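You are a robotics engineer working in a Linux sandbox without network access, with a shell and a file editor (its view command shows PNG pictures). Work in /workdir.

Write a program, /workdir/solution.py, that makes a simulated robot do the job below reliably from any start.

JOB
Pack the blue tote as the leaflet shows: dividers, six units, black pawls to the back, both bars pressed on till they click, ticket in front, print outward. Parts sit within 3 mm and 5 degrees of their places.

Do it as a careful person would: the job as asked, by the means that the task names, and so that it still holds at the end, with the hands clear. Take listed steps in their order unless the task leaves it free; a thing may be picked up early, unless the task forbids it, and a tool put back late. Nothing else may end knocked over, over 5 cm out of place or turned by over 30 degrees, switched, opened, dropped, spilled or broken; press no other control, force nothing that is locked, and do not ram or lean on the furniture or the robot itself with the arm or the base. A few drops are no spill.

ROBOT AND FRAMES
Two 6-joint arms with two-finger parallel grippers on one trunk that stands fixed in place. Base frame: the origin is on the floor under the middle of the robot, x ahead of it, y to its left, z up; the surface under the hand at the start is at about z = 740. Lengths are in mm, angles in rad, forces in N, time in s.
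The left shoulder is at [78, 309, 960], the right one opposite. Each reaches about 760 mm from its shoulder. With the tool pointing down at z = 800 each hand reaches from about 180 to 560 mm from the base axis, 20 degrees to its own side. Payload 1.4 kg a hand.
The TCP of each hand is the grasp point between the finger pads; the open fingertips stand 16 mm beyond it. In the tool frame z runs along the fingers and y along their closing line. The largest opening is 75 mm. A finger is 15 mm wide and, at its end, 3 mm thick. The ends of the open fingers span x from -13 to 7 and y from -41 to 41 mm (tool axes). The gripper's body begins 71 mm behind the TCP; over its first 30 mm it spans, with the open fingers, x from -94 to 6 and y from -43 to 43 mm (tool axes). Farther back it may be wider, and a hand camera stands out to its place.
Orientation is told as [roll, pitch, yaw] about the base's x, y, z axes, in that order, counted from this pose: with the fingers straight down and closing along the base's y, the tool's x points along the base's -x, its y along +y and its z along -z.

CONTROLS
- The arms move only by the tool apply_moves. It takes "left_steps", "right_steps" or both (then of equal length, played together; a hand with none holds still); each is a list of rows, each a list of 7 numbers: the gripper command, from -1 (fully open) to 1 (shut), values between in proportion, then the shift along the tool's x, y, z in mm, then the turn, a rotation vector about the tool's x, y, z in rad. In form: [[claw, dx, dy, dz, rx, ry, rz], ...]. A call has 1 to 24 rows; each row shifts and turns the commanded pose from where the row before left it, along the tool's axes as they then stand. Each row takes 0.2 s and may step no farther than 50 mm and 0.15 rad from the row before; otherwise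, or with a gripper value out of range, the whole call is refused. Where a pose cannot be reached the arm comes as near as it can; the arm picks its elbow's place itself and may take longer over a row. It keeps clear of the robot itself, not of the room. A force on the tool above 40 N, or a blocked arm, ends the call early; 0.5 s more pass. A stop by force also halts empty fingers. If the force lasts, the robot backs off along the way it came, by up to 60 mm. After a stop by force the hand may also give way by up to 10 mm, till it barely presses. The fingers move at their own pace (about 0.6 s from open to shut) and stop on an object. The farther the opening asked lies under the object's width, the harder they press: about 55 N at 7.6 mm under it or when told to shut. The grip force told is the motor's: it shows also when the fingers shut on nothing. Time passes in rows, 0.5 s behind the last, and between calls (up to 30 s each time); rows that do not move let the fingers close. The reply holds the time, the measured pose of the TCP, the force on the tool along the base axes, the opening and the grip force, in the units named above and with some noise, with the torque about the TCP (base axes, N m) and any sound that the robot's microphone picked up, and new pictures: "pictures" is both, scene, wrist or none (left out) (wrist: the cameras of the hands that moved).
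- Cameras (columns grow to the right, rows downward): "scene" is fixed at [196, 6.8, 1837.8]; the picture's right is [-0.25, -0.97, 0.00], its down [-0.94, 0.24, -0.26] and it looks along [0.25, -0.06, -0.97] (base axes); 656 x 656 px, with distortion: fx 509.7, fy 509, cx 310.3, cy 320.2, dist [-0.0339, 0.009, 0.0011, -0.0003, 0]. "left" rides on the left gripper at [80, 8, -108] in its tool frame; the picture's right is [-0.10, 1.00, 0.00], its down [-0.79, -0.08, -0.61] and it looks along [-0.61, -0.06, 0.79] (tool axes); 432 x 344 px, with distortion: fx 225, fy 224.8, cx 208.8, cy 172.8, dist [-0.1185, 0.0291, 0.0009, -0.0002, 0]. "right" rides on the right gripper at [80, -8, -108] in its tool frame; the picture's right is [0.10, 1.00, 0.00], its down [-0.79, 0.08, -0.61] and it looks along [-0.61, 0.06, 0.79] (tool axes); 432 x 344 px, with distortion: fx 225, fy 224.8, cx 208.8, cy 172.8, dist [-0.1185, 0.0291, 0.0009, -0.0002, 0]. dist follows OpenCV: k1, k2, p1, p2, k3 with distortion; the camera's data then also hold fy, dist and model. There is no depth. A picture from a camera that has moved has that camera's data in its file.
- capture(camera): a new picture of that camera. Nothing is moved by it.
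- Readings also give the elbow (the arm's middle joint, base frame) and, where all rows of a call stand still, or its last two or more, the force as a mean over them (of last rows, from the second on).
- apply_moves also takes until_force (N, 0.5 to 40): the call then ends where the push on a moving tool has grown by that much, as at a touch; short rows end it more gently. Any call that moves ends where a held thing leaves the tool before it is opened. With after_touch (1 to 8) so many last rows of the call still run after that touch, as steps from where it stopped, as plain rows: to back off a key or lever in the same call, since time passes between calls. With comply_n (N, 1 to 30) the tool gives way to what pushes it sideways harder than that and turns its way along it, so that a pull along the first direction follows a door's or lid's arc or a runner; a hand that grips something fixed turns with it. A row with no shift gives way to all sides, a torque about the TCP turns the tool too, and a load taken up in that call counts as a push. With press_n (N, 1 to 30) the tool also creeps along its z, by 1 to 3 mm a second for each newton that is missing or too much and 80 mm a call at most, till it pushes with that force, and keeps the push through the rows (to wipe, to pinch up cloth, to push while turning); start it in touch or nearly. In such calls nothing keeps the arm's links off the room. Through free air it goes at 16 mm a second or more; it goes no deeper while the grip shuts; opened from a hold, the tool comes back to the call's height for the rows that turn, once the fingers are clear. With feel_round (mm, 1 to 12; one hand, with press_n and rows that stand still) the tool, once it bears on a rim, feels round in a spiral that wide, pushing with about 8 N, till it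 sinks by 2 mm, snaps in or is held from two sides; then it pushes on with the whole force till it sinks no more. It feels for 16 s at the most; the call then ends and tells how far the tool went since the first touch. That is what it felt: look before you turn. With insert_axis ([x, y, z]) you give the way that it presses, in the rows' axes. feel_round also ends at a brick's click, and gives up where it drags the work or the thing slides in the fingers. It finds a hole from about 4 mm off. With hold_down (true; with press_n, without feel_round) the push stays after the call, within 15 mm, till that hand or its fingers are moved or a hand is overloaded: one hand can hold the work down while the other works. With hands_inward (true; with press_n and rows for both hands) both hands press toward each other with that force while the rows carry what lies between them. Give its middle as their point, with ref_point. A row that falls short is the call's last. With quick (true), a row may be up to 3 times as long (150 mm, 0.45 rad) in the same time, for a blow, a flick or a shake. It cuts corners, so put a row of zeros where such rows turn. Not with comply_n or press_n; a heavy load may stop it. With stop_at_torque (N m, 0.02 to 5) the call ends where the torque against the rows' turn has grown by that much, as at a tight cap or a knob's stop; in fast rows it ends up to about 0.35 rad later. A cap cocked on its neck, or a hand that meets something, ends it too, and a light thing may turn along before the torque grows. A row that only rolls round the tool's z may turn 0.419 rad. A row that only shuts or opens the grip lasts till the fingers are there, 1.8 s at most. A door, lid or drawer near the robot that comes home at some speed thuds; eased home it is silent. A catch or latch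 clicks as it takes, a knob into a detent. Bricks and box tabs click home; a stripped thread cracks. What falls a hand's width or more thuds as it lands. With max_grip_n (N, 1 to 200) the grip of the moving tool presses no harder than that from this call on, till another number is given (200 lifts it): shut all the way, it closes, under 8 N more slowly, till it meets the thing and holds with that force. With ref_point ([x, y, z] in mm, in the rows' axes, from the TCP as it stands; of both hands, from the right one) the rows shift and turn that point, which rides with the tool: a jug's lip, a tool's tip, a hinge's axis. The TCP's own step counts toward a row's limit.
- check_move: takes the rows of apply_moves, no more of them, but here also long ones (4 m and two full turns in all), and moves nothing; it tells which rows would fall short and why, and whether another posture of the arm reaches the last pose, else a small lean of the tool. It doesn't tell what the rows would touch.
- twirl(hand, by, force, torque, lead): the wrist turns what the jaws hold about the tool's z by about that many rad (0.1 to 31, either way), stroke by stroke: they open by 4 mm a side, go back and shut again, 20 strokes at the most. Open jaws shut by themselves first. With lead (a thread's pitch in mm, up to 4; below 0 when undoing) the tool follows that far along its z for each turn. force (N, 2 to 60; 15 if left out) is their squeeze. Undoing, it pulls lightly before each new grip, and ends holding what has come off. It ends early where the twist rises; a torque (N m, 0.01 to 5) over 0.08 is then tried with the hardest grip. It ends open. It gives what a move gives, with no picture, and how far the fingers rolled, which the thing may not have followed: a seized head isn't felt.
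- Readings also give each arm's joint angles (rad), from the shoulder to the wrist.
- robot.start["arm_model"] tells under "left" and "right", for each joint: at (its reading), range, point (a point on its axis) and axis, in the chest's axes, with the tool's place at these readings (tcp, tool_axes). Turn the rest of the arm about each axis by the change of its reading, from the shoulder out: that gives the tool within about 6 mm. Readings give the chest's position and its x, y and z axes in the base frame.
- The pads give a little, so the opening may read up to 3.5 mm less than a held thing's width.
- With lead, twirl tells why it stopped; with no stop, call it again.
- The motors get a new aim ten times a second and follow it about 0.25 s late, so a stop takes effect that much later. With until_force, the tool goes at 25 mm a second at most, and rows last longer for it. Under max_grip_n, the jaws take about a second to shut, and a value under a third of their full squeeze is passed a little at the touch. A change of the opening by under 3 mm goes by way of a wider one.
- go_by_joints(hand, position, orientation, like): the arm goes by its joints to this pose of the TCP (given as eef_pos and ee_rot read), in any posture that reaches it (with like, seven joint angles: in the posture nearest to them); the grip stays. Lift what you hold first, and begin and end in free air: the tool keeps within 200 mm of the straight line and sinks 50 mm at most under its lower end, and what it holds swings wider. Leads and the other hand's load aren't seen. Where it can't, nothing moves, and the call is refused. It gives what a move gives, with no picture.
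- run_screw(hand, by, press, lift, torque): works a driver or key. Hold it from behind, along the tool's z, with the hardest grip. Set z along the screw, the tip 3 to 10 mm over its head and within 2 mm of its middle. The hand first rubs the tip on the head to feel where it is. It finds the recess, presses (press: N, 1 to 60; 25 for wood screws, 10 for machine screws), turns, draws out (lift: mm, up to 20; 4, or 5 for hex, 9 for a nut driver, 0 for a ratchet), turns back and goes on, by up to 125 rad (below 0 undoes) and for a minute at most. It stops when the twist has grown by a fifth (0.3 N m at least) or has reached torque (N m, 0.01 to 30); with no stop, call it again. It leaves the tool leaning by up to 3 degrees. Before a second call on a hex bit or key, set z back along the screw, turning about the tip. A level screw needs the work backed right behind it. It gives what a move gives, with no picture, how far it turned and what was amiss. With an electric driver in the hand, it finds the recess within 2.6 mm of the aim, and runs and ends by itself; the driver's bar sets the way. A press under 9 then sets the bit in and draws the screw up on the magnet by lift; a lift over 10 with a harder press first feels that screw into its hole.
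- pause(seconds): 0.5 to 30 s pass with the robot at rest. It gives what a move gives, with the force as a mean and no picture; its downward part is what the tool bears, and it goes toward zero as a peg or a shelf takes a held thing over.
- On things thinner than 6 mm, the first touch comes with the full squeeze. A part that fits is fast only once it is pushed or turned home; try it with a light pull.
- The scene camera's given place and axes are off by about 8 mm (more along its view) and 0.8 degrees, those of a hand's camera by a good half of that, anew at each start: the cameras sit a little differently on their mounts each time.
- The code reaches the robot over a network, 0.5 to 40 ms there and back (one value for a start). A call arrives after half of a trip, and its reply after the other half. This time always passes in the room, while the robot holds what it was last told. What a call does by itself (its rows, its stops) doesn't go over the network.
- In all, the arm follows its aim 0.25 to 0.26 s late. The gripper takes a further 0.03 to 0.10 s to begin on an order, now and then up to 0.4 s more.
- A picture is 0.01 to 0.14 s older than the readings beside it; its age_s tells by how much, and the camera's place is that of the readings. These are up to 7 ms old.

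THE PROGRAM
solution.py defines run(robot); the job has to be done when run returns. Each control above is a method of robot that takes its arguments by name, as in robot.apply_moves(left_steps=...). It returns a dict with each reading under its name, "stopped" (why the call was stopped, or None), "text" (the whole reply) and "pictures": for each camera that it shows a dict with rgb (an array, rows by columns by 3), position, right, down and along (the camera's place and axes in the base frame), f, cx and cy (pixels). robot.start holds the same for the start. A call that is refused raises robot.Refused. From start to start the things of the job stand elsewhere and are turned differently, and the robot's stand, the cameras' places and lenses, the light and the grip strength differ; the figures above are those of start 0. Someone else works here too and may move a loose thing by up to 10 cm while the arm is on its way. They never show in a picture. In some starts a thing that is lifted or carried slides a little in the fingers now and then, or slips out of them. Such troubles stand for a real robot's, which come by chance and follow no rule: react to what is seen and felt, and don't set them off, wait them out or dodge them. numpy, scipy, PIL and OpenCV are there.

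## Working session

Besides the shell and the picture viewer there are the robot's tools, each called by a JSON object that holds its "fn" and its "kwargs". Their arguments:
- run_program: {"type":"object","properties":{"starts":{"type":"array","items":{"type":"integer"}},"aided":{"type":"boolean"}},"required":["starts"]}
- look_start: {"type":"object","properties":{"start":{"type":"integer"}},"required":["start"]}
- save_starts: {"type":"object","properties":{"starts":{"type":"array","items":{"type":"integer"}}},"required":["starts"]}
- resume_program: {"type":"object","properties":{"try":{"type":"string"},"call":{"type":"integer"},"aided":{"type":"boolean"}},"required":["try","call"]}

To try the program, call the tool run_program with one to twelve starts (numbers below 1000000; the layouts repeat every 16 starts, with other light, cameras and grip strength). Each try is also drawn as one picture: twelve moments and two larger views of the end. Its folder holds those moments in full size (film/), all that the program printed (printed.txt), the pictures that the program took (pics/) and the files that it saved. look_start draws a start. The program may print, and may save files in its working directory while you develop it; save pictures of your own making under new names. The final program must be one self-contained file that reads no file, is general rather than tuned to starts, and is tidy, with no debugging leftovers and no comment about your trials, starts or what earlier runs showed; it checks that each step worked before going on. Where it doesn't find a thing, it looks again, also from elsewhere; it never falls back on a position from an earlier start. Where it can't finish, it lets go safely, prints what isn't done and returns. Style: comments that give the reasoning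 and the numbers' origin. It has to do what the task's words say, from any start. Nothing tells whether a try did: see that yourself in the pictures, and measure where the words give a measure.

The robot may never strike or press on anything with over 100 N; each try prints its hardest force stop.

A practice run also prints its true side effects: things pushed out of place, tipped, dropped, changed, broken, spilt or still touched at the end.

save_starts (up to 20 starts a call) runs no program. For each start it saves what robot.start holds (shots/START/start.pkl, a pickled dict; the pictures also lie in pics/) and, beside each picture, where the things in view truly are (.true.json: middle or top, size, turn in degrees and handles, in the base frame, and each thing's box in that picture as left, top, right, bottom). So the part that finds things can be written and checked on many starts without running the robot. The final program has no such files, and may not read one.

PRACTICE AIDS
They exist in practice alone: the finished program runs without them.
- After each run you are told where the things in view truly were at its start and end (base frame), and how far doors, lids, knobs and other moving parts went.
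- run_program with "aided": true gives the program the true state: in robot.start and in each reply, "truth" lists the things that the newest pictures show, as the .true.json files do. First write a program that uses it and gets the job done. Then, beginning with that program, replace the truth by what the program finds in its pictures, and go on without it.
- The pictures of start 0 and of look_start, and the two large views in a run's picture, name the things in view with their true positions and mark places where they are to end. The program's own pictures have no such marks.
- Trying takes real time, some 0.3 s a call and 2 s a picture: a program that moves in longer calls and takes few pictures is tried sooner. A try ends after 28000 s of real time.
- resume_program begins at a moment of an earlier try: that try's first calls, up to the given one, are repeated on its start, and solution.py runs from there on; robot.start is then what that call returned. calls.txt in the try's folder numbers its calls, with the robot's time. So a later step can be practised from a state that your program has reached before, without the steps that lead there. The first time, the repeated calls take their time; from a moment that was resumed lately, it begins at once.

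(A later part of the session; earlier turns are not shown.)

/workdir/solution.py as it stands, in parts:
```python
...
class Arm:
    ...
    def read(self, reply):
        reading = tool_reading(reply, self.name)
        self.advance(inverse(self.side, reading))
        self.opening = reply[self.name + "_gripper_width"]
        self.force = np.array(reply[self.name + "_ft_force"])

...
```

```bash
cd /workdir && cat src/d_arm.py src/e_bench.py
```

```text
# ----------------------------------------------------------------------------
# The arms: where they truly are, and how to bring them to a pose
# ----------------------------------------------------------------------------

# Friction: a joint moves once its command is this far (rad) from the middle of a band. Fitted
# to commands and readings in free air: the arm's weight (per N m) widens the band and moves it.
FRICTION = np.array([8.9, 13.0, 18.3, 22.5, 19.3, 14.8]) * 1e-3
FRICTION_BY_WEIGHT = np.array([0, 1.9, 0, 0, 0, 0]) * 1e-3
MIDDLE_BY_WEIGHT = np.array([0, -0.5, -0.55, -0.6, 0, 0]) * 1e-3
STIFFNESS = np.array([80, 80, 80, 10, 10, 10.0])  # N m per rad
LEAST_STEP = np.array([0.7, 1.5, 6.0, 1.5, 1.5, 1.5]) * 1e-3  # smaller ones come out by chance
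RELUCTANCE = np.array([30, 0, 150, 30, 30, 15.0])  # mm per rad: the elbow is the coarsest to trim
# How links depart from their motors, fitted to hand-camera poses: bend per N m of
# weight, and backlash (the link trails the motor's last motion).
BEND = np.array([0.0, 0.8, 2.5, 1.3, 10.0, 0.0]) * 1e-3
BACKLASH = np.array([2.9, 1.3, 0.0, 1.2, 2.5, 2.5]) * 1e-3
OFFSET_SIGMA = np.array([10, 10, 10, 60, 35, 45]) * 1e-3  # the task: mostly 2 to 6 degrees
SLOP_SIGMA = np.array([1.0, 0.8, 0.8, 1.5, 1.5, 3.0]) * 1e-3  # what the fit leaves
STAND_PITCH = -0.013
OPEN = 75.0


class Trouble(Exception):
    """A step did not work."""


def tool_reading(reply, name):
    return pose(reply[name + "_eef_pos"],
                Rotation.from_euler("xyz", reply[name + "_ee_rot"]).as_matrix() @ DOWN)


class HandPart:
    """A finger (sign 1 or -1: its side along the tool's y) or the palm (sign 0)."""

    def __init__(self, arm, sign):
        self.arm, self.sign, self.name = arm, sign, f"{arm.name} hand {sign}"
        self.shape = finger_shape(sign, sign == arm.side) if sign else palm_shape(arm.side)

    def locate(self):
        tool, motion = self.arm.locate()
        return tool @ pose((0, self.sign * self.arm.opening / 2, 0)), motion

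    @property
    def frame(self):
        return self.locate()[0]


class Arm:
    def __init__(self, rig, name):
        self.rig, self.belief, self.name, self.side = rig, rig.belief, name, SIDE[name]
        start = rig.robot.start
        self.offsets = self.belief.add(OFFSET_SIGMA)
        self.stand_error = self.belief.add([2.5, 3.5, 2.5, 0.002, 0.004, 0.002])
        # The task has the fingertips off by only some millimetres, so the shoulder's
        # place makes up for most of what the wrist's offset does on its 230 mm lever.
        self.belief.tie(self.stand_error, self.offsets.start + 3, [230, 0, -45, 0, 0, 0])
        self.bend = self.belief.add(0.3 * BEND + 3e-4)
        self.backlash = self.belief.add(np.array([1, 0.5, 0.3, 1, 1, 3]) * 1e-3)
        self.slop = self.belief.add(SLOP_SIGMA)
        self.mount_error = self.belief.add([4, 3, 5, 0.008, 0.008, 0.008])
        self.command = tool_reading(start, name)
        self.mount = inv(self.command) @ camera_pose(start["pictures"][name])
        self.joints = inverse(self.side, self.command)
        self.play = np.zeros(6)  # -1 to 1: the side of its backlash that each motor is on
        self.opening, self.asked_opening = start[name + "_gripper_width"], OPEN
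        self.band_error = np.zeros((2, 6))  # of its middle and its half width, as learnt so far
        self.force, self.held, self.adrift = np.zeros(3), None, False
        self.parts = [HandPart(self, sign) for sign in (1, -1, 0)]

    def advance(self, joints):
        step = joints - self.joints
        self.play = np.clip(self.play + step / 0.003, -1, 1)
        # The unexplained error is new after a joint has gone some 0.15 rad.
        self.belief.fade(self.slop, np.exp(-abs(step) / 0.15), SLOP_SIGMA)
        self.joints = joints

    def read(self, reply):
        reading = tool_reading(reply, self.name)
        self.advance(inverse(self.side, reading))
        self.opening = reply[self.name + "_gripper_width"]
        self.force = np.array(reply[self.name + "_ft_force"])

    def true_joints(self, joints, play):
        mean = self.belief.mean
        weight = gravity_torques(*forward(self.side, joints))
        return (joints + mean[self.offsets] + mean[self.slop] + (BEND + mean[self.bend]) * weight
                - (BACKLASH + mean[self.backlash]) * play), weight

    def stand(self):
        nominal = pose(shoulder(self.side), rot((0, STAND_PITCH, 0)))
        stand, motion = self.belief.frame(np.eye(4), None, nominal, self.stand_error)
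        return stand @ pose(-shoulder(self.side)), motion

    def locate(self, joints=None, play=None):
        """The tool's true pose, and its motion by the unknowns."""
        joints = self.joints if joints is None else joints
        play = self.play if play is None else play
        angles, weight = self.true_joints(joints, play)
        tool, points, directions = forward(self.side, angles)
        base, motion = self.stand()
        directions = directions @ base[:3, :3].T
        twists = np.c_[np.cross(place(base, points), directions), directions].T
        motion[:, self.offsets] = motion[:, self.slop] = twists
        motion[:, self.bend] = twists * weight
        motion[:, self.backlash] = -twists * play
        return base @ tool, motion

    @property
    def tool(self):
        return self.locate()[0]

    def locate_camera(self):
        return self.belief.frame(*self.locate(), self.mount, self.mount_error)

    def view(self, picture):
        """A picture tells the camera's read pose more finely than a reply tells the tool's."""
        self.advance(inverse(self.side, camera_pose(picture) @ inv(self.mount)))
        return View(picture, self.locate_camera)

    def joints_for(self, tool, play=0.0):
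        """The readings at which the tool truly has this pose."""
        angles = inverse(self.side, inv(self.stand()[0]) @ tool)
        joints = angles - self.belief.mean[self.offsets]
        return joints + angles - self.true_joints(joints, play)[0]

    def margin(self, tools):
        return joint_margin(inverse(self.side, inv(self.stand()[0]) @ tools) - self.belief.mean[self.offsets])

    def outline(self, opening, signs=(1, -1, 0)):
        """Points on the hand's parts, in the tool's frame."""
        return np.concatenate([part.shape.outline + (0, part.sign * opening / 2, 0)
                               for part in self.parts if part.sign in signs])

    def balls(self, joints):
        """Centres and radii of balls that cover the arm: its links first, then the hand."""
        tool, points, _ = forward(self.side, joints + self.belief.mean[self.offsets])
        tool, points = self.stand()[0] @ tool, place(self.stand()[0], points)
        links = [np.linspace(points[k], points[k + 1], n) for k, n in ((1, 6), (2, 6), (3, 2))]
        hand = place(tool, [(-44, 0, -125), (-65, 0, -80), (-10, 0, -85), (-20, 0, -35), (0, 0, 0),
                            (45, 0, -122), (86, 0, -118)])
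        return np.concatenate(links + [hand]), np.r_[[45] * 6, [42] * 6, 40, 40, 45, 65, 65, 60, 42, 25, 30]

    def rows_to(self, joints):
        """Rows that take the command to these joint angles, each within a row's limits."""
        goal = forward(self.side, joints)[0]
        turn = rotvec(self.command[:3, :3].T @ goal[:3, :3])
        shift = goal[:3, 3] - self.command[:3, 3]
        count = int(max(np.linalg.norm(shift) / 49, np.linalg.norm(turn) / 0.148)) + 1
        rows = [[self.claw, *((self.command[:3, :3] @ rot(turn * k / count)).T @ shift / count).tolist(),
                 *(turn / count).tolist()] for k in range(count)]
        self.command = goal
        return rows

    def send(self, commands):
        """Play joint commands."""
        rows = [row for joints in commands for row in self.rows_to(joints)]
        for first in range(0, len(rows), 24):
            self.play_rows(rows[first:first + 24])

    def play_rows(self, rows, **options):
        reply = self.rig.call("apply_moves", **{self.name + "_steps": rows}, **options)
        if reply["stopped"] or "commanded pose is now" in reply["text"] or "out of reach" in reply["text"]:
            self.command, self.adrift = tool_reading(reply, self.name), True
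            if self.held and "left the tool" in reply["text"]:
                self.held.lose()
            raise Trouble(f"the {self.name} arm did not get there: {reply['stopped']}")
        if self.held:
            self.check_grip()

    def check_grip(self):
        """The pads give, so the opening reads up to 3.5 mm under the width; on a sheet, 2."""
        part = self.held
        if not -(4 if part.width > 6 else 2.3) < self.opening - part.width < 2:
            part.lose()
            raise Trouble(f"the {part.name} is not between the fingers")

    def rehome(self):
        """Rows only tell changes, so the sum kept here drifts from the robot's command by a
        millimetre or two in a job, and by more at a stop. A move by joints to where the arm
        already stands sets the command anew. Only in free air."""
        command = forward(self.side, self.band(self.joints)[0])[0]
        angles = Rotation.from_matrix(command[:3, :3] @ DOWN).as_euler("xyz")
        with contextlib.suppress(self.rig.robot.Refused):
            self.rig.call("go_by_joints", hand=self.name, position=command[:3, 3].tolist(),
                          orientation=angles.tolist(), like=np.insert(self.joints, 2, 0.0).tolist())
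            self.command, self.adrift = command, False

    def band(self, joints):
        """The middle of the commands that leave the joints at rest there, and the half width."""
        weight = gravity_torques(*forward(self.side, joints))
        return self.band_error + [joints + MIDDLE_BY_WEIGHT * weight, FRICTION + FRICTION_BY_WEIGHT * abs(weight)]

    def follow(self, path, trust=np.inf):
        """Lead each moving joint by its friction; then return the command to the middle of
        the friction band, so that the arm does not creep. A miss of up to trust (mm) is put
        down to friction, a larger one to something in the way."""
        self.band_error[0] *= np.exp(-abs(path[-1] - self.joints).max() / 3)
        commands, heading = [], np.zeros(6)
        for joints in path:
            moving = abs(joints - self.joints) > LEAST_STEP
            heading = np.where(moving, np.sign(joints - self.joints), heading)
            middle, friction = self.band(joints)
            commands.append(middle + friction * heading)
            self.advance(np.where(moving, joints, self.joints))
        self.send(commands + 2 * commands[-1:] + [middle])
        if np.linalg.norm((forward(self.side, path[-1])[0] - forward(self.side, self.joints)[0])[:3, 3]) < trust:
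            self.learn(path[-1] - self.joints, heading)

    def learn(self, miss, heading):
        """What is missed in free air tells where the friction band lies in this posture. A
        miss that hardly moves the tool (under 70 mm per rad: a nearly straight elbow) is
        not chased, for the robot takes poses and not joint angles."""
        tool, motion = self.locate()
        twists = motion[:, self.offsets].T
        slopes = np.c_[twists[:, :3] + np.cross(twists[:, 3:], tool[:3, 3]), 150 * twists[:, 3:]]
        felt = slopes @ slopes.T
        miss = np.linalg.solve(felt + 70**2 * np.eye(6), felt @ miss) * abs(heading)
        miss *= 0.02 / max(abs(miss).max(), 0.02)
        limits = np.array([FRICTION + 0.01, 0.4 * FRICTION])
        self.band_error = np.clip(self.band_error + [0.3 * miss, 0.05 * miss * heading], -limits, limits)

    def hovering(self, goal, height):
        """The pose from which the shoulder's lift alone comes down to goal by height."""
        joints = self.joints_for(goal)
        joints[1] -= height / np.linalg.norm((goal[:3, 3] - shoulder(self.side))[:2])
        return self.locate(joints, np.zeros(6))[0]

    def landing(self, goal, keys):
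        """Where the shoulder's lift alone brings the key points (tool frame) level with
        goal: the joints there, what the points and the tool's turn then miss, and how
        the joints change that."""
        joints, play = self.joints.copy(), np.where(np.arange(6) == 1, 1.0, self.play)
        for _ in range(3):
            tool, motion = self.locate(joints, play)
            twists, points = motion[:, self.offsets].T, place(tool, keys)
            slopes = twists[:, None, :3] + np.cross(twists[:, None, 3:], points)
            miss = place(goal, keys) - points
            joints[1] += miss[:, 2].mean() / slopes[1, :, 2].mean()
        # Uneven height counts less than a miss sideways, a turn like a miss at 40 mm.
        miss = np.r_[(miss * (1, 1, 0.25)).ravel(), 40 * rotvec(goal[:3, :3] @ tool[:3, :3].T)]
        return joints, miss, np.c_[(slopes * (1, 1, 0.25)).reshape(6, -1), 40 * twists[:, 3:]].T

    def aim(self, goal, keys, tolerance):
        """Trim the hovering arm for a landing. Joints that stand still keep their angles
        exactly, so this is far finer than a straight move of all joints."""
        hover = (self.landing(goal, keys)[0] - self.joints)[1]
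        for _ in range(7):
            joints, miss, slopes = self.landing(goal, keys)
            if abs(miss[:-3]).max() < tolerance:
                return True
            used = np.ones(6, bool)
            for _ in range(2):  # the second time without the steps that are too small to make
                step = np.linalg.lstsq(np.r_[slopes * used, np.diag(RELUCTANCE)], np.r_[miss, np.zeros(6)], None)[0]
                used &= (abs(step) > LEAST_STEP) | (np.arange(6) == 1)
            sunk = joints[1] + step[1] - hover - self.joints[1]
            step[1] = sunk if abs(sunk) > 0.005 else 0.0  # the shoulder keeps the height, to 3 mm
            if not step[used].any():
                break
            self.follow([self.joints + step * used])
        return False

    def land(self, goal, keys, beyond):
        """Come down by the shoulder alone, and lean on what is met as if to go beyond (mm)."""
        joints = self.landing(shifted(goal, -beyond * UP), keys)[0]
        count = int(abs(joints[1] - self.joints[1]) / 0.006) + 1
        self.follow(np.linspace(self.joints, joints, count + 1)[1:], trust=0)

    def push(self, point, force):
        """Bear down on point with this force (N). Each joint is led by the twist of its own
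        spring: a command that merely lies deeper would bend the soft wrist and push sideways."""
        twists = self.locate()[1][:, self.offsets].T
        torques = -1e-3 * force * (twists[:, :3] + np.cross(twists[:, 3:], point))[:, 2]
        middle, friction = self.band(self.joints)
        lead = torques / STIFFNESS + np.clip(torques / STIFFNESS, -friction, friction)
        self.send([middle + share * lead for share in (0.5, 0.8, 1, 1, 1)])

    def relax(self):
        """Stop pushing."""
        self.send(self.band(self.joints)[:1])

    def line_path(self, goal, step=20.0, start=None):
        """Straight in the room, to a true pose."""
        start = self.tool if start is None else start
        turn, shift = rotvec(start[:3, :3].T @ goal[:3, :3]), goal[:3, 3] - start[:3, 3]
        count = int(max(np.linalg.norm(shift), 300 * np.linalg.norm(turn)) / step) + 2
        shares = np.sin(0.5 * np.pi * np.arange(1, count + 1) / count)
        poses = [pose(start[:3, 3] + s * shift, start[:3, :3] @ rot(s * turn)) for s in shares]
        path, play, last = [], self.play, self.joints_for(start, self.play)
        for tool in poses:
            play = np.clip(play + (self.joints_for(tool, play) - last) / 0.003, -1, 1)
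            last = self.joints_for(tool, play)
            path.append(last)
        return path

    def tool_for(self, frame):
        """The tool's pose that brings what it holds to frame."""
        return frame @ inv(self.held.frame) @ self.tool

    def move(self, goal, step=20.0, trust=np.inf):
        self.follow(self.line_path(goal, step), trust)

    def set_opening(self, opening, **options):
        self.asked_opening = opening
        self.play_rows([[self.claw, 0, 0, 0, 0, 0, 0]], **options)

    @property
    def claw(self):
        return float(np.clip(1 - 2 * self.asked_opening / OPEN, -1, 1))


def joint_path(corners, step):
    """Straight legs in joint space, each with a gentle start and end."""
    legs = []
    for start, goal in zip(corners, corners[1:]):
        count = int(abs(goal - start).max() / step * 1.4) + 2
        shares = 0.5 - 0.5 * np.cos(np.pi * np.arange(1, count + 1) / count)
        legs.append(start + shares[:, None] * (goal - start))
    return np.concatenate(legs)


class Rig:
    """The robot with its cameras, and the belief about it and about the things."""

    def __init__(self, robot):
        self.robot, self.belief = robot, Belief()
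        self.arms = {name: Arm(self, name) for name in SIDE}
        self.heard = ""

    def call(self, control, **arguments):
        reply = getattr(self.robot, control)(**arguments)
        for arm in self.arms.values():
            arm.read(reply)
        self.heard += reply["text"]
        return reply


# ----------------------------------------------------------------------------
# The bench: what stands where, looking at it, and moving clear of it
# ----------------------------------------------------------------------------

TUCKED = np.array([0.0, 0.0, 1.75, 1.25, np.pi / 2, 0.0])  # hand high, near the shoulder
PARK_SWING = -0.9  # rad outward: the arm then hides nothing from the scene camera


class Bench(Rig):
    def __init__(self, robot):
        super().__init__(robot)
        self.left, self.right = self.arms["left"], self.arms["right"]
        self.scene_error = self.belief.add([5, 5, 10, 0.011, 0.011, 0.011])
        self.things = []
        self.shares, self.fit = {}, None  # of the last look: the edges found of each thing

    def add(self, kind, *arguments):
        self.things.append(kind(self.belief, *arguments))
        return self.things[-1]

    def located(self, but=()):
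        return [thing for thing in self.things if thing.nominal is not None and thing not in but]

    def other(self, arm):
        return self.right if arm is self.left else self.left

    def picture(self, arm=None):
        """A new view from this arm's camera, or from the scene camera."""
        name = arm.name if arm else "scene"
        picture = self.robot.capture(camera=name)["pictures"][name]
        if arm:
            return arm.view(picture)
        return View(picture, lambda: self.belief.frame(np.eye(4), None, camera_pose(picture), self.scene_error))

    def bodies(self, but=(), hands=None):
        parts = [part for arm in self.arms.values() for part in arm.parts if part not in but and not hands]
        return [(thing.shape, thing.frame) for thing in self.located(but) + parts] + (hands or [])

    def freeze(self, view, anchor):
        """Tie a view to a thing that it shows, so that it still serves after the arms have moved."""
        offset, view.hands = inv(anchor.frame) @ view.locate()[0], self.bodies(self.things)
        view.locate = lambda: (anchor.frame @ offset, anchor.locate()[1])
        return view

    def see(self, views, needed, helpers=(), accept=0.55):
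        """Fit things to some views; true if all that are needed were found. The helpers pin
        the camera down, and are left out where they do not fit."""
        things, self.shares = [*needed, *helpers], {}
        while things:
            self.fit = observe(self.belief, views, things, lambda view: self.bodies(things, view.hands), accept)
            shares = self.fit.shares
            self.shares.update(shares)
            poor = [thing for thing, share in shares.items() if share < accept]
            if not poor:
                return bool(shares) and all(thing in shares for thing in needed)
            if all(thing in needed for thing in poor):
                break
            things = [thing for thing in things if thing in needed or thing not in poor]
        return False

    def gap(self, points, but=(), far=40.0):
        """The least distance of these points from the table and the things, up to far."""
        least = min(far, points[:, 2].min() - TABLE_Z)
        for thing in self.located(but):
            if not isinstance(thing.carrier, Arm):
                local = place(inv(thing.frame), points)
                local = local[((local > thing.shape.low - least) & (local < thing.shape.high + least)).all(1)]
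                if len(local):
                    least = min(least, thing.shape.distance(local).min())
        return least

    def arm_gap(self, arm, joints, other_joints=None):
        """The distance between the two arms."""
        other = self.other(arm)
        mine, radii = arm.balls(joints)
        theirs, other_radii = other.balls(other.joints if other_joints is None else other_joints)
        return (np.linalg.norm(mine[:, None] - theirs, axis=-1) - radii[:, None] - other_radii).min()

    def clearance(self, arm, joints):
        """The least distance of the arm, and of what it holds, from everything else."""
        tool = arm.locate(joints)[0]
        points = place(tool, arm.outline(max(arm.opening, arm.asked_opening)))
        if arm.held:
            load = place(tool @ inv(arm.tool) @ arm.held.frame, arm.held.shape.outline)
            centres, radii = self.other(arm).balls(self.other(arm).joints)
            if (np.linalg.norm(load[::10, None] - centres, axis=-1) < radii + 10).any():
                return 0.0
            points = np.r_[points, load]
        links = arm.balls(joints)[0][6:14]
        return min(self.gap(points), self.gap(links, far=80.0) - 40, self.arm_gap(arm, joints))

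    def route(self, arm, goal):
        """Corners in joint space of a clear way to goal: straight, or with the ends drawn in."""
        start = arm.joints
        needed = min(18.0, self.clearance(arm, start) - 2, self.clearance(arm, goal) - 2)
        draws = sorted(itertools.product((0, 0.15, 0.35, 0.65, 1), repeat=2), key=sum)
        for shares in draws:
            tucked = [np.r_[end[0], end[1:4] + share * (TUCKED - end)[1:4], end[4:]]
                      for end, share in zip((start, goal), shares) if share]
            corners = [start, *tucked, goal]
            if all(self.clearance(arm, joints) >= needed for joints in joint_path(corners, 0.07)):
                return corners
        return None

    def go(self, arm, goal):
        """Travel to these joint angles; the other arm makes room if it must."""
        corners = self.route(arm, goal) if self.arm_gap(arm, goal) > 15 else None
        if not corners and self.park(self.other(arm)):
            corners = self.route(arm, goal)
        if not corners:
            raise Trouble(f"the {arm.name} arm has no clear way")
        if arm.adrift:
            arm.rehome()
        if abs(goal - arm.joints).max() > 0.02:
            arm.follow(joint_path(corners, 0.1))
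            arm.rehome()

    def travel(self, arm, tool):
        self.go(arm, arm.joints_for(tool))

    def park(self, arm):
        """True if the arm had to move."""
        goal = np.r_[PARK_SWING, TUCKED[1:]]
        corners = abs(arm.joints - goal).max() > 0.1 and self.route(arm, goal)
        if corners:
            arm.follow(joint_path(corners, 0.1))
        return bool(corners)

    def vantage(self, arm, target, yaw, distance, lean=0.0):
        """A clear tool pose, near this yaw and lean, that shows target just short of the
        fingertips (24 degrees off the tool's z; the tips are at 31)."""
        aim = arm.mount[:3, 3] + distance * np.array([-np.sin(24 * DEG), 0, np.cos(24 * DEG)])
        changes = itertools.product(np.arange(-90, 91, 15) * DEG, np.arange(-20, 61, 10) * DEG)
        for turn, more in sorted(changes, key=lambda change: np.hypot(change[0], 1.5 * change[1])):
            axes = hand_axes(yaw + turn, lean + more)
            tool = pose(target - axes @ aim, axes)
            if arm.margin(tool) > 0.02 and self.gap(place(tool, arm.outline(OPEN))) > 22:
                return tool
        return None

    def view_from(self, arm, target, yaw, distance, lean=0.0):
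        tool = self.vantage(arm, target, yaw, distance, lean)
        if tool is None:
            return None
        self.travel(arm, tool)
        return self.picture(arm)
```

```bash
cd /workdir && cat src/e_parts.py src/f_find.py; cat dev/log_head.py dev/full.py dev/mk.sh
```

```text
# ----------------------------------------------------------------------------
# The parts, and the ways to grip them
# ----------------------------------------------------------------------------

LEANS = np.arange(-30, 61, 5) * DEG
TIP = np.array([0.0, 0.0, 16.5])  # the middle of the fingertips' ends, 13 mm wide


def grip_at(x, y, lowest, yaw, lean):
    """A tool pose with the fingertips' ends at x, y, their lower corner at this height."""
    axes = hand_axes(yaw, lean)
    return pose((x, y, lowest + 6.5 * abs(np.sin(lean))) - axes @ TIP, axes)


class Part(Thing):
    """grips are tool poses in the part's frame, each with its cost. The fingers come down with
    opening, and close on width."""

    just_found = False  # by a search, which sees more than the look before a grip
    round = False  # gripped on a tube, which can roll between the pads; flat sides cannot

    def __init__(self, belief, name, shape, width, opening, rows):
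        super().__init__(belief, name, shape)
        self.width, self.opening = width, opening
        self.grips, self.costs = (np.array(column) for column in zip(*rows))
        self.grip = self.grips[0]  # the one last used

    def distrust_grip(self):
        """Make the last grip dearer, and those within some 20 mm and 20 degrees of it."""
        unlike = np.linalg.norm((self.grips - self.grip) * (2, 2, 2, 0.05), axis=(1, 2))
        self.costs += 3 * np.exp(-unlike**2)

    def lose(self):
        """Its pose is unknown from now on; last_seen is where to start looking."""
        self.last_seen = self.frame
        if isinstance(self.carrier, Arm):
            self.carrier.held = None
        self.carrier = self.nominal = None

    def keys(self, arm):
        """The points that have to hit their places, in the frame of the tool that holds it."""
        return place(inv(arm.tool) @ self.frame, self.tips)

    def take(self, arm):
        """From now on it rides in this hand, squared up and centred by the fingers."""
        self.taken_from = self.frame
        held = inv(arm.tool) @ self.frame
        if self.round:
            turn = np.cross(held[:3, 2], held[:3, 2] * (1, 0, 1))
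        else:
            turn = np.cross(held[:3, 1], (0, np.sign(held[1, 1]), 0))
        held = pose(TIP, rot(turn)) @ pose(-TIP) @ held
        held[1, 3] = 0.0
        self.put(arm.tool @ held, [0.7, 0.25, 0.7, 0.006, 0.008, 0.006], arm)
        arm.held = self


class Strip(Part):
    """A divider, bar or ticket: pinched across, with the fingertips at one of these depths
    below its top. A shallow grip lets the hand lean farther, and so reach farther."""

    def __init__(self, belief, name, shape, depths):
        end, half, top = shape.high
        self.tips = np.array([(s * min(end, SOCKET_X), 0, shape.low[2]) for s in (1, -1)])
        rows = []
        for x, yaw, lean, depth in itertools.product(np.arange(-110, 111, 10.0), (0, np.pi), LEANS, depths):
            middle = x - depth * np.tan(lean) * np.cos(yaw) / 2  # of what the pads cover
            if abs(middle) < end - 18:
                cost = (middle / 55) ** 2 + (lean / 0.6) ** 2 + 1.5 * (1 - depth / depths[0])
                rows.append((grip_at(x, 0, top - depth, yaw, lean), cost))
        super().__init__(belief, name, shape, 2 * half, 2 * half + 12, rows)


class Unit(Part):
    """Gripped by its tube from any side; low on it, unless the pawl's cup is in the way."""

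    round = True

    def __init__(self, belief):
        self.tips = np.c_[ring(0, 0, 25, 3), np.zeros(3)]
        rows = []
        for lowest, yaw, lean in itertools.product((33.0, 39.5), np.arange(0, 360, 10) * DEG, LEANS):
            beyond = 9 * np.sin(lean) - 2  # so that the tube's axis crosses the pads
            rows.append((grip_at(beyond * np.cos(yaw), beyond * np.sin(yaw), lowest, yaw, lean),
                         (lowest - 33) / 13 + (lean / 0.6) ** 2))
        super().__init__(belief, "unit", unit_shape(), 2 * TUBE_RADIUS, 2 * TUBE_RADIUS + 16, rows)


PINCH_OPENING = 30.0


def edge_pinches():
    """Tool poses in a unit's frame, with their costs, that take its body's edge between an upper
    and a lower finger: 11 mm deep, away from the cup and the three legs. The fingers' backs slope
    by 18 degrees, so they point 21 degrees down to keep off the table."""
    places = [(-34, 0, 0), (-14, 21, -90), (-14, -21, 90)]
    places += [(21 * np.cos(angle * DEG), 21 * np.sin(angle * DEG), angle + 180) for angle in (25, 50, 75, -80)]
    for (x, y, inward), askew, roll in itertools.product(places, (0, 15, -15, 30, -30), (90, -90)):
        axes = hand_axes((inward + askew) * DEG, 69 * DEG) @ rot((0, 0, roll * DEG))
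        yield pose((x, y, 20.5) - axes @ TIP, axes), (askew / 25) ** 2


# ----------------------------------------------------------------------------
# Finding the things
# ----------------------------------------------------------------------------

BENCH_MIDDLE = np.array([500.0, 0.0])  # of what both arms reach
RACK_VIEWS = [(-30, 0, 0), (10, 80, 10), (10, 35, 10)]


def standing(shift, turn):
    """Sigmas of a thing that stands on something level."""
    return np.array([shift, shift, 0.3, 0.002, 0.002, turn])


class Survey(Bench):
    def __init__(self, robot):
        super().__init__(robot)
        self.tote, self.rack = self.add(Thing, "tote", tote_shape()), self.add(Thing, "rack", rack_shape())
        self.surroundings = self.add(Thing, "surroundings", surroundings_shape())
        self.long = self.add(Strip, "long divider", divider_shape(LONG), (22, 16, 11))
        self.shorts = [self.add(Strip, "short divider", divider_shape(SHORT), (22, 16, 11)) for _ in range(2)]
        self.units = [self.add(Unit) for _ in range(6)]
        self.bars = [self.add(Strip, "bar", bar_shape(), (9.5,)) for _ in range(2)]
        self.ticket = self.add(Strip, "ticket", ticket_shape(), (20,))
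        self.tote_lost = False

    def survey(self):
        for name, arm in self.arms.items():
            self.see([arm.view(self.robot.start["pictures"][name])], arm.parts)
        overview = self.find_tote()
        self.expect_rack()
        self.see([overview], [self.tote], self.bars)  # the yellow bars give the rack roughly
        self.calibrate(self.left)
        self.surroundings.put(self.station(), np.zeros(6))
        self.find_units()
        self.park(self.left)
        self.calibrate(self.right)
        self.find_rack_parts()

    def looks(self, centre):
        """Views of the bench round centre, from ever other places. The scene camera's comes
        first, unless it stands so low that the things hide each other."""
        if self.robot.start["pictures"]["scene"]["along"][2] < -0.7:
            for arm in sorted(self.arms.values(), key=lambda arm: -arm.side * arm.tool[1, 3]):
                self.park(arm)
            yield self.picture()
        for x, y, yaw in ((0, 0, 0), (110, 0, 20), (-110, 0, -20), (0, 200, 0), (0, -200, 0), (0, 0, 60)):
            target = np.r_[centre[:2] + (x, y), TABLE_Z + 20]
            arm = self.left if target[1] > -50 else self.right
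            view = self.view_from(arm, target, yaw * arm.side * DEG, 360, 5 * DEG)
            if view:
                if self.tote.nominal is not None:
                    self.see([view], [], [self.tote])
                yield view

    def find_tote(self):
        for view in self.looks(BENCH_MIDDLE):
            for likeness, frame in sweep(view, self.tote.shape, TABLE_Z, BENCH_MIDDLE, 280,
                                         np.arange(-24, 25, 6) * DEG, [])[:2]:
                before, nominal = self.belief.copy(), self.tote.nominal
                self.tote.put(frame, standing(25, 0.05))
                if likeness > 0.25 and self.see([view], [self.tote]):
                    return view
                self.belief.restore(before)
                self.tote.nominal = nominal
        raise Trouble("the tote was not found")

    def station(self):
        """Rack and leaflet belong to the packing station, as the tote's place does."""
        return flat(*self.tote.frame[:2, 3], TABLE_Z)

    def expect_rack(self):
        self.surroundings.put(self.station(), np.zeros(6))
        self.rack.put(shifted(self.station(), (*RACK_FROM_TOTE, 0)), standing(15, 0.02))
        on_rack = [(self.long, 0, LONG_ROW, RACK_TOP, 0), (self.ticket, *TICKET_CLIP, RACK_TOP, np.pi / 2)]
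        on_rack += [(bar, 0, row, RACK_TOP, 0) for bar, row in zip(self.bars, BAR_ROWS)]
        for thing, *at in on_rack:
            thing.put(self.rack.frame @ flat(*at), standing(3, 0.015), self.rack)

    def calibrate(self, arm):
        """Views of the tote in unlike postures tell how the arm departs from its readings."""
        good = 0
        for yaw, lean, distance in ((0, 10, 290), (-55, 15, 260), (45, 15, 260), (0, 35, 260),
                                    (-30, 0, 300), (20, 25, 300), (-80, 20, 260)):
            target = place(self.tote.frame, (-20, 30 * arm.side, 40))
            view = self.view_from(arm, target, yaw * arm.side * DEG, distance, lean * DEG)
            if view and self.see([view], [self.tote], accept=0.65):
                self.see([view], arm.parts)
                good += 1
            if good == 4:
                return
        if good < 2:
            raise Trouble(f"the {arm.name} hand's camera does not find the tote")

    def find_rack_parts(self):
        """A view along the dividers tells their rows, those from the side how far along they
        stand. A short one may stand anywhere between the long one and the rack's edge."""
        views = []
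        for x, yaw, lean in RACK_VIEWS:
            view = self.view_from(self.right, place(self.rack.frame, (x, 45, 50)), yaw * DEG, 250, lean * DEG)
            if view:
                self.rack.unsettle(standing(2, 0.004))
                self.see([view], [], [self.rack, self.tote, self.long, self.ticket, *self.bars])
                views.append(self.freeze(view, self.rack))
        places = [self.rack.frame @ flat(SHORT_X - 8, y, RACK_TOP) for y in np.arange(16, 100, 7)]
        for short in self.shorts + self.shorts[:1]:  # the first once more, as the second hides it
            short.last_seen = places[len(places) // 2]
            self.choose(views, short, places, [12, 4, 0.3, 0.004, 0.002, 0.035], self.rack)

    def choose(self, views, thing, frames, sigmas, carrier=None):
        """Of several guesses, keep the one that ends best on the views' edges, but not on those
        of another thing."""
        before, ends = self.belief.copy(), []
        for frame in frames:
            thing.put(frame, sigmas, carrier)
            if all(self.stands_alone(thing) and self.see(views, [thing], accept=0.5) for _ in range(2)):
                ends.append((self.fit.rating, thing.nominal, self.belief.copy()))
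            self.belief.restore(before)
        _, thing.nominal, state = max(ends, key=lambda end: end[0], default=(0, None, before))
        self.belief.restore(state)
        return bool(ends)

    def stands_alone(self, thing):
        return self.gap(place(thing.frame, [(0, 0, thing.shape.high[2] - 2)]), [thing]) > 6

    def find_units(self, centre=None):
        """Give each unit that is not located one of the likely places."""
        lost = [unit for unit in self.units if unit.nominal is None]
        shape = self.units[0].shape
        centre = place(self.tote.frame, (50, 290, 0)) if centre is None else centre
        for view in self.looks(centre):
            for likeness, frame in sweep(view, shape, TABLE_Z, centre, 280, np.arange(8) * 45 * DEG, []):
                if lost and likeness > 0.45 and self.gap(place(frame, [(0, 0, 45)]), [self.surroundings]) > 30:
                    for likeness, frame in sweep(view, shape, TABLE_Z, frame[:3, 3], 14, np.arange(24) * 15 * DEG, [])[:1]:
                        lost[0].put(frame, standing(4, 0.12))
                        if likeness > 0.62:
                            self.see([view], lost[:1])
                            lost.pop(0).unsettle(standing(2, 0.03))
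                        else:
                            lost[0].nominal = None
            if not lost:
                return
        raise Trouble("a unit was not found")

    def find_lost(self):
        if self.tote_lost:
            self.find_tote()
        for part in self.things:
            if part.nominal is None:
                self.search(part)
                part.just_found = True

    def close_views(self, target):
        """Views of a place from two or three sides."""
        arm, views = self.left if target[1] > self.tote.frame[1, 3] - 50 else self.right, []
        for yaw in (10, -65, 50):
            view = self.view_from(arm, target, yaw * arm.side * DEG, 270, 5 * DEG)
            if view:
                self.see([view], [], [self.tote, self.rack])
                views.append(self.freeze(view, self.tote))
        return views

    def search(self, part):
        middle = place(part.last_seen, (part.shape.low + part.shape.high) / 2)
        if self.choose(self.close_views(middle), part, [part.last_seen], [5, 5, 1, 0.02, 0.02, 0.05]):
            return
        if part in self.units:
            return self.find_units(part.last_seen[:3, 3])
        raise Trouble(f"the {part.name} was not found")


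import pickle as _pickle, time as _time, traceback as _tb, os as _os
np.set_printoptions(precision=1,suppress=True,linewidth=170)
LOG=open('log.txt','w',buffering=1); STATE={'calls':0,'pics':0,'clock':0,'truth':{}}
def P(*a): print(f"[{STATE['calls']} {STATE['clock']:.0f}s]",*a,file=LOG)
def extra(r): return [x for x in r['text'].split('\n') if x and not x.startswith(('left_','right_','chest','clock','truth','stops so far')) and 'joints allow' not in x]
class Logged:
    def __init__(s,robot):
        s._r=robot; s.start=robot.start; s.Refused=robot.Refused; s.log=[('start',{},robot.start)]
    def __getattr__(s,n):
        def f(**k):
            try: r=getattr(s._r,n)(**k)
            except s.Refused as e: P('REFUSED',n,str(e)[:200]); raise
            s.log.append((n,k,r)); STATE['calls']+=1; STATE['clock']=r.get('clock',STATE['clock'])
            if r.get('truth'): STATE['truth']=r['truth']
            if n!='capture' and extra(r): P('  robot:',' | '.join(extra(r))[:300])
            return r
        return f
    def note(s,tag,**k): s.log.append(('note',dict(k,tag=tag),None))
    def save(s): _pickle.dump(s.log,open('log.pkl','wb'))
def _overlay(fit,sc=2):
    ims=[]; k=0
    for e in fit.edges:
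        im=cv2.resize(e.view.image.astype(np.uint8),None,fx=sc,fy=sc,interpolation=cv2.INTER_CUBIC)
        for p,g in zip(e.pixels,getattr(fit,'good',[])[k:]):
            cv2.circle(im,tuple(int(round(x)) for x in (p+.5)*sc-.5),1,(0,255,0) if g else (255,0,0),-1)
        k+=len(e.pixels); ims.append(im[::-1,::-1] if im.shape[0]!=im.shape[1] else im)
    h=max(i.shape[0] for i in ims)
    return np.concatenate([np.pad(i,((0,h-i.shape[0]),(0,0),(0,0))) for i in ims],1)
_os.makedirs('ov',exist_ok=True)
def fmt(F): return f"{F[:3,3]} r{rotvec(F[:3,:3])/DEG}"
def diff(A,B): return f"{A[:3,3]-B[:3,3]} r{rotvec(A[:3,:3]@B[:3,:3].T)/DEG}"
QUIET=[]
_see=Bench.see
def see(self,views,needed,helpers=(),accept=.55):
    if QUIET: return _see(self,views,needed,helpers,accept)
    view=views[0]; rel=lambda t:inv(view.locate()[0])@t.frame
    before=[rel(t) for t in needed]; ok=_see(self,views,needed,helpers,accept); STATE['pics']+=1; n=STATE['pics']
    if self.fit.edges: cv2.imwrite(f'ov/{n:03d}.jpg',_overlay(self.fit)[...,::-1])
    C=view.locate()[0]
    P(f'see#{n}',ok,' '.join(f'{t.name.replace("divider","").replace("hand ","").strip()}:{s:.2f}' for t,s in self.shares.items() if not isinstance(t,HandPart) or s<.6),f'doubt {getattr(self.fit,"doubt",0):.1f}',*[diff(t.frame,C@b) for t,b in zip(needed[:1],before)])
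    return ok
Bench.see=see
_move=Arm.move
def move(self,goal,*a,**k):
    t=self.tool; s=_move(self,goal,*a,**k); P(f'  move {self.name} by {goal[:3,3]-t[:3,3]} err',diff(self.tool,goal),'F',self.force,s or ''); return s
Arm.move=move
_aim=Arm.aim
def aim(self,goal,keys,tol):
    c=STATE['calls']; m0=self.landing(goal,keys)[1]; r=_aim(self,goal,keys,tol); P(f'  aim {r} in {STATE["calls"]-c}: {abs(m0[:-3]).max():.1f} ->',self.landing(goal,keys)[1]); return r
Arm.aim=aim
_land=Arm.land
def land(self,goal,keys,beyond):
    s=_land(self,goal,keys,beyond); P(f'  land {beyond} err',(place(self.tool,keys)-place(goal,keys)).ravel(),'F',self.force,s or ''); return s
Arm.land=land
def truth(j,part):
    tr=STATE['truth']; T=[t for t in tr if 'tote' in t['name']]; c=[x for x in tr if part.name in x['name']]
    mid=place(part.frame,(part.shape.low+part.shape.high)/2)
    if c:
        c=min(c,key=lambda x:np.linalg.norm(x['centre']-mid)); P('TRUTH',part.name,c['centre'],c['yaw'],c['tilt'],c['foot_top_z'],'tote',T and (T[0]['centre'][:2],T[0]['yaw']),'| est',fmt(inv(j.tote.frame)@part.frame))
def _hook(cls,name,after=None,before=None):
    f=getattr(cls,name)
    def g(self,*a,**k):
        if before: before(self,*a)
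        r=f(self,*a,**k)
        if after: after(self,r,*a)
        return r
    setattr(cls,name,g)
_hook(Hands,'pick',before=lambda j,arm,part,grip:P('PICK',arm.name,part.name,part.frame[:2,3],round(yaw_of(part.frame)/DEG),'tip',place(part.grips[grip],TIP),'lean',round(np.arcsin(-part.grips[grip][2,0])/DEG)),after=lambda j,r,arm,*a:P('  width',arm.opening))
_hook(Job,'recover',before=lambda j,e:P('TROUBLE',e))
_release=Hands.release
def release(j,arm,*a):
    STATE['released']=arm.held; _release(j,arm,*a)
Hands.release=release
_hook(Job,'insert',after=lambda j,r,*a:(P('INSERTED',r),truth(j,STATE['released'])))
_hook(Hands,'lower',after=lambda j,r,arm,goal,end,*a:P('  lowered',r,end,j.misfit(arm.held,goal).ravel(),'F',arm.force))
_search=Survey.search
def search(j,part):
    P('SEARCH',part.name,fmt(part.last_seen)); j.robot.note('search',part=j.things.index(part),last=part.last_seen,state=_pickle.dumps(snapshot(j)))
    try: _search(j,part); P('FOUND',fmt(part.frame)); truth(j,part)
    except Trouble as e:
        for v in j.looks(part.last_seen[:3,3]): j.robot.note('look',camera=v.locate()[0])
        P('TRUTHS',[(t['centre'],t['yaw'],t['tilt']) for t in STATE['truth'] if part.name in t['name']])
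        raise
Survey.search=search
def snapshot(j):
    name=lambda c:None if c is None else c.name
    return dict(belief=j.belief.copy(),things=[(t.nominal,name(t.carrier),getattr(t,'last_seen',None)) for t in j.things],
        packed={j.things.index(p):g for p,g in j.packed.items()},spots=j.spots,
        arms={n:{k:getattr(a,k) for k in ('command','mount','joints','play','opening','asked_opening','band_error','adrift')} for n,a in j.arms.items()})
_hook(Job,'unit_sits',after=lambda j,r,unit,goal,*a:(P('SITS',r,diff(inv(j.tote.frame)@unit.frame,goal)),truth(j,unit)))
_hook(Arm,'push',after=lambda a,r,p,f:P('  push',f,a.force))
_hook(Hands,'look_at_load',after=lambda j,r,arm,*a:P('  load',r,fmt(inv(j.tote.frame)@arm.held.frame),'inhand',arm.belief.mean[arm.held.block]*[1,1,1,57,57,57]))
_hook(Survey,'choose',before=lambda *a:QUIET.append(1),after=lambda j,r,v,t,*a:(QUIET.clear(),P('choose',t.name,r,fmt(t.frame) if r else '')))
def logged(go):
    def run(robot):
        robot=Logged(robot); t0=_time.time()
        try: go(robot)
        except Exception: P(_tb.format_exc()); print(_tb.format_exc().strip().split("\n")[-1][-90:])
        finally: robot.save(); P('real',_time.time()-t0,'cpu',_time.process_time())
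    return run
def restore(robot,s):
    if isinstance(s,str): s=_pickle.load(open(f'/workdir/dev/snap_{s}.pkl','rb'))
    robot.start=s['start']; j=Job(robot); j.belief.restore(s['belief']); j.spots=s['spots']; j.leg_end=s.get('leg_end')
    who={**j.arms,'tote':j.tote,'rack':j.rack,None:None}
    for t,(nominal,carrier,last) in zip(j.things,s['things']):
        t.nominal,t.carrier,t.last_seen=nominal,who[carrier],last
        if carrier in j.arms: j.arms[carrier].held=t
    j.packed={j.things[k]:g for k,g in s['packed'].items()}
    for n,a in s['arms'].items():
        for k,v in a.items(): setattr(j.arms[n],k,v)
    return j
def T(name): return [(*[int(v) for v in x['centre']],int(x['yaw']),x['tilt']) for x in STATE['truth'] if name in x['name']]
def go(robot):
    j=Job(robot)
    try: j.pack(); P('DONE')
    except Trouble as e: P('GAVE UP',e); print('GAVE UP',e,[s[0] for s in j.steps][:1])
    j.let_go()
run=logged(go)
#!/bin/bash
cd /workdir; cat src/[a-z]_*.py dev/log_head.py "$@" > solution.py; python -c "import ast;ast.parse(open('solution.py').read())"
```

```bash
cd /workdir && cp -r src bak/src_f && cat src/[a-z]_*.py > solution.py && python -c "import ast;ast.parse(open('solution.py').read())" && grep -n "robot:\|TROUBLE\|PICK" runs/029_start50/log.txt | cut -c1-220 | head -50
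```

```text
36:[55 135s] PICK right long divider [ 438.8 -304.1] 0 tip [ 0.   0.  29.7] lean 15
80:[96 220s] PICK right short divider [ 475.1 -251. ] -1 tip [-20.    0.   30.2] lean 20
132:[148 300s] TROUBLE the short divider does not go in
169:[179 341s] PICK right short divider [ 474.9 -227.7] 0 tip [20.   0.  29.7] lean 15
223:[229 408s] PICK left unit [470.4 195.1] 0 tip [ 2.  -2.4 36.7] lean 35
250:[255 455s] PICK left unit [604.7 301.1] -12 tip [ 1.7 -0.6 35.7] lean 25
277:[287 508s] PICK left unit [464.8 300.2] 176 tip [ 0.3 -1.8 35.7] lean 25
305:[316 561s] PICK left unit [347.1 285.6] 180 tip [-0.  -0.3 34.7] lean 15
333:[344 614s] PICK left unit [334.1 175.2] 167 tip [-0.  -0.3 34.7] lean 15
360:[372 667s] PICK left unit [597.5 191.2] 177 tip [-0.6  3.5 34.1] lean -10
367:[387 694s]   robot: stopped in row 10 (left hand): the force on the tool passed its limit at 40 N (the readings are from after the stop); the commanded pose is now the measured one
368:[387 694s] TROUBLE the left arm did not get there: stopped in row 10 (left hand): the force on the tool passed its limit at 40 N (the readings are from after the stop); the commanded pose is now the measured one
420:[415 748s] PICK left unit [400.8 -39.7] 1 tip [-0.3  0.3 34.1] lean 10
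447:[445 795s] PICK right bar [ 439.2 -382.1] 0 tip [-10.    0.    5.2] lean 25
489:[488 866s]   robot: heard: snap
492:[491 870s] PICK right bar [ 439.2 -342.2] 0 tip [0.  0.  3.6] lean 10
532:[527 920s]   robot: heard: snap
535:[530 924s] PICK right ticket [ 327.1 -249.5] 91 tip [ 0.   0.  54.6] lean 5
```

```bash
cd /workdir && sed -n 360,422p runs/029_start50/log.txt | cut -c1-200; cat dev/pic.py; cat dev/rp.py | head -40; sed -n 380,390p runs/029_start50/calls.txt | cut -c1-200
```

```text
[372 667s] PICK left unit [597.5 191.2] 177 tip [-0.6  3.5 34.1] lean -10
[377 678s] see#144 True unit:0.81 tote:0.00 doubt 4.1 [11.8 -1.8  0.4] r[-0.  -0.  -0.1]
[379 682s]   move left by [ 15.1  -1.5 -30.8] err [ -4.7  -0.1 -13.1] r[ 0.   1.9 -0. ] F [ 7.9  0.1 -0.4] 
[380 682s] see#145 True unit:0.80 doubt 1.4 [ 1.6 -0.8 -0.3] r[-0.  0. -0.]
[381 684s]   move left by [  5.9  -0.8 -17.9] err [-0.9 -0.1  2.9] r[-0.1 -0.3 -0.1] F [-2.4  0.3  0. ] 
[384 689s]   aim True in 3: 1.8 -> [-0.2 -0.3 -0.   0.1  0.3 -0.1]
[385 690s]   land 0 err [2.9 0.2 1. ] F [ 1.2 -0.9 -1.5] 
[387 694s]   robot: stopped in row 10 (left hand): the force on the tool passed its limit at 40 N (the readings are from after the stop); the commanded pose is now the measured one
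[387 694s] TROUBLE the left arm did not get there: stopped in row 10 (left hand): the force on the tool passed its limit at 40 N (the readings are from after the stop); the commanded pose is now the m
[392 706s] see#146 True tote:0.86 doubt 1.9 [-0.8  3.3  0.4] r[ 0.1 -0.   0.1]
[392 706s] see#147 True unit:0.82 doubt 5.3 [ 0.3 -1.2  1.1] r[ 0.5 -0.1  0.3]
[392 706s]   load True [-48.7  89.1  81.7] r[1.  0.1 0.6] inhand [-1.   0.1 -1.3 -0.1  0.4 -0.3]
[393 709s]   move left by [  0.    0.9 -20. ] err [-0.1 -1.2 -0.5] r[-0.3 -0.1 -0. ] F [-0.4 -0.4 -0.8] 
[394 711s]   move left by [  0.1   1.2 -20. ] err [ 1.4 -1.4  2.7] r[-0.2 -0.3  0. ] F [ 1.9 -1.3  0.6] 
[395 713s]   move left by [-1.4  1.4  0. ] err [ 0.2 -0.9  0.8] r[-0.1  0.  -0. ] F [-2.3  0.7 -0.4] 
[396 715s]   move left by [ -0.2   0.9 -20.8] err [ 0.7 -0.8  2.7] r[-0.2 -0.3 -0.1] F [ 1.  -0.3 -0.1] 
[396 715s]   lowered True 20 [ 1.  -0.9 22.9  1.  -0.9 22.6  1.  -0.9 22.7] F [ 1.  -0.3 -0.1]
[397 717s]   move left by [  0.6  -0.5 -18.2] err [ 1.  -0.1  2.1] r[-0.1 -0.2  0.1] F [ 0.5 -1.1  0.1] 
[398 717s] see#148 True tote:0.80 doubt 2.0 [-0.1  0.5 -0.5] r[0.1 0.1 0.1]
[398 717s] see#149 True unit:0.75 doubt 1.8 [ 0.  -0.1  0. ] r[-0.1 -0.1  0.1]
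[398 717s]   load True [-45.2  87.5  10.7] r[-0.7 -0.8 -0. ] inhand [-1.2  0.1 -1.4 -0.2  0.4 -0.4]
[399 718s]   aim True in 1: 1.1 -> [-0.4 -0.   0.  -0.4 -0.1  0.  -0.3 -0.1 -0.   0.  -0.   0. ]
[400 720s]   land 3.5 err [-0.  -0.   0.4 -0.  -0.   0.4 -0.  -0.   0.5] F [-2.3  1.1  1.4] 
[402 724s]   move left by [ 0.  0. 55.] err [ 0.1 -0.2 -0.3] r[-0.1 -0.1 -0. ] F [-2.8  1.9 -1.6] 
[404 725s] see#150 True unit:0.78 tote:0.88 doubt 2.0 [ 0.   1.3 -0.1] r[ 0.1  0.1 -0.5]
[404 725s] SITS True [ 0.6  0.7 -0. ] r[ 0.   0.  -0.5]
[404 725s] TRUTH unit [398.0, 53.0, 771.0] -180.0 0 [744.0, 798.0] tote ([450.0, -37.0], -90.0) | est [-48.1  89.6   4. ] r[ 0.   0.  -0.5]
[408 732s] see#151 False tote:0.24 rack:0.10 doubt 1.1
[411 739s] see#152 True tote:0.83 rack:0.98 doubt 1.1
[415 748s] see#153 True tote:0.76 rack:0.78 doubt 1.1
[415 748s] see#154 False unit:0.12 doubt 1.0 [ 0. -0. -0.] r[-0.  0. -0.]
[415 748s] see#155 True unit:0.64 doubt 0.8 [ 0.  -1.1  0.2] r[-0.   0.   0.4]
[415 748s] see#156 True unit:0.69 doubt 0.7 [0.1 1.5 0.6] r[-0.  -0.   0.1]
[415 748s] SITS True [-0.9  0.3  0.8] r[-0.  -0.   1.6]
[415 748s] TRUTH unit [500.0, -124.0, 771.0] -179.0 0 [744.0, 798.0] tote ([450.0, -37.0], -90.0) | est [ 55.4 -88.6   4.8] r[-0.  -0.   1.6]
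[415 748s] see#157 False unit:0.18 doubt 1.5 [-0. -0. -0.] r[-0. -0.  0.]
[415 748s] see#158 True unit:0.87 doubt 1.6 [-0.1 -1.2  0.1] r[ 0.  -0.   0.8]
[415 748s] see#159 False unit:0.39 doubt 0.4 [-0. -0.  0.] r[-0.  0.  0.]
[415 748s] SITS True [ 0.5 -0.5  0. ] r[ 0.  -0.   0.3]
[415 748s] TRUTH unit [398.0, 53.0, 771.0] -180.0 0 [744.0, 798.0] tote ([450.0, -37.0], -90.0) | est [-48.2  88.4   4. ] r[ 0.  -0.   0.3]
[415 748s] see#160 False unit:0.14 doubt 1.0 [-0. -0. -0.] r[-0.  0. -0.]
[415 748s] see#161 True unit:0.93 doubt 1.0 [ 0.2 -0.7  0.1] r[ 0.  -0.   0.1]
[415 748s] see#162 True unit:0.61 doubt 0.5 [0.3 0.1 0.3] r[-0.  -0.   0.3]
[415 748s] SITS True [ 1.5 -1.2  0.5] r[-0.  -0.   0.6]
[415 748s] TRUTH unit [503.0, -38.0, 771.0] -179.0 0 [744.0, 798.0] tote ([450.0, -37.0], -90.0) | est [57.8 -1.2  4.5] r[-0.  -0.   0.6]
[415 748s] see#163 False unit:0.11 doubt 1.4 [0. 0. 0.] r[ 0. -0. -0.]
[415 748s] see#164 True unit:0.50 doubt 0.9 [ 0.5 -1.2  0.2] r[ 0.   0.  -0.1]
[415 748s] see#165 True unit:0.88 doubt 1.0 [1.1 1.  0.5] r[-0.   0.  -0.1]
[415 748s] SITS True [-0.2  0.1  0.7] r[ 0.  -0.  -0.4]
[415 748s] TRUTH unit [396.0, -125.0, 771.0] 179.0 0 [744.0, 798.0] tote ([450.0, -37.0], -90.0) | est [-48.9 -88.8   4.7] r[ 0.  -0.  -0.4]
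[415 748s] see#166 False unit:0.10 doubt 1.0 [-0. -0. -0.] r[ 0.  0. -0.]
[415 748s] see#167 True unit:0.79 doubt 1.4 [ 0.4 -0.7  0.1] r[ 0.  -0.   0.2]
[415 748s] see#168 False unit:0.40 doubt 0.3 [0. 0. 0.] r[ 0.  0. -0.]
[415 748s] SITS True [ 1.  -1.3  0.1] r[ 0.  -0.   0.2]
[415 748s] TRUTH unit [503.0, 51.0, 771.0] -179.0 0 [744.0, 798.0] tote ([450.0, -37.0], -90.0) | est [57.3 87.6  4.1] r[ 0.  -0.   0.2]
[415 748s] see#169 False unit:0.17 doubt 1.4 [ 0. -0. -0.] r[-0.  0.  0.]
[415 748s] see#170 True unit:0.86 doubt 1.2 [ 0.3 -1.7  0.1] r[0.  0.  0.2]
[415 748s] see#171 True unit:0.70 doubt 0.5 [0.4 0.1 0.3] r[ 0. -0.  0.]
[415 748s] SITS False [ 1.9 -2.   0.4] r[0.  0.  0.3]
[415 748s] TRUTH unit [399.0, -38.0, 771.0] -179.0 0 [744.0, 798.0] tote ([450.0, -37.0], -90.0) | est [-46.8  -2.    4.4] r[0.  0.  0.3]
[415 748s] PICK left unit [400.8 -39.7] 1 tip [-0.3  0.3 34.1] lean 10
[420 758s] see#172 True unit:0.84 tote:0.81 rack:0.99 doubt 3.3 [-0.1  0.7 -0.6] r[0.1 0.  0.5]
[422 762s]   move left by [ -0.3   0.7 -43.5] err [-0.1 -0.2  1.8] r[-0.1  0.  -0.1] F [ 0.7 -2.4  1. ] 
import sys,pickle,glob,cv2,numpy as np
from data import sheet
# pic.py run call[:x0,y0,x1,y1] ... raw pictures by call number
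L=[x for x in pickle.load(open(glob.glob(f'/workdir/runs/{sys.argv[1]}')[0]+'/log.pkl','rb')) if x[0]!='note']; ims=[]; W=int(sys.argv[2])
for a in sys.argv[3:]:
    n,*b=a.split(':'); im=list(L[int(n)][2]['pictures'].values())[0]['rgb']
    if im.shape[0]!=im.shape[1]: im=im[::-1,::-1]
    h,w=im.shape[:2]; x0,y0,x1,y1=map(float,b[0].split(',')) if b else (0,0,1,1)
    c=im[int(y0*h):int(y1*h),int(x0*w):int(x1*w)]; ims.append(cv2.resize(c,None,fx=W/c.shape[1],fy=W/c.shape[1],interpolation=cv2.INTER_CUBIC))
sheet(ims,cols=max(1,1500//W),labels=[a.split(':')[0] for a in sys.argv[3:]])
from lib import *
class Replay:
    """plays the logged replies back, whatever is asked"""
    class Refused(Exception): pass
    def __init__(s,run):
        s.L=[x for x in replay(run) if x[0]!='note']; s.start=s.L[0][2]; s.k=0
    def __getattr__(s,n):
        def f(**k):
            s.k+=1
            if s.k>=len(s.L) or s.L[s.k][0]!=n: raise StopIteration((s.k,n))
            return s.L[s.k][2]
        return f
380 682.2 s capture
381 684.5 s apply_moves
382 685.8 s apply_moves
383 687.3 s apply_moves
384 688.6 s apply_moves
385 690.4 s apply_moves
386 691.3 s apply_moves
387 693.7 s apply_moves
388 695.5 s go_by_joints
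389 700.9 s apply_moves
390 705.6 s apply_moves
```

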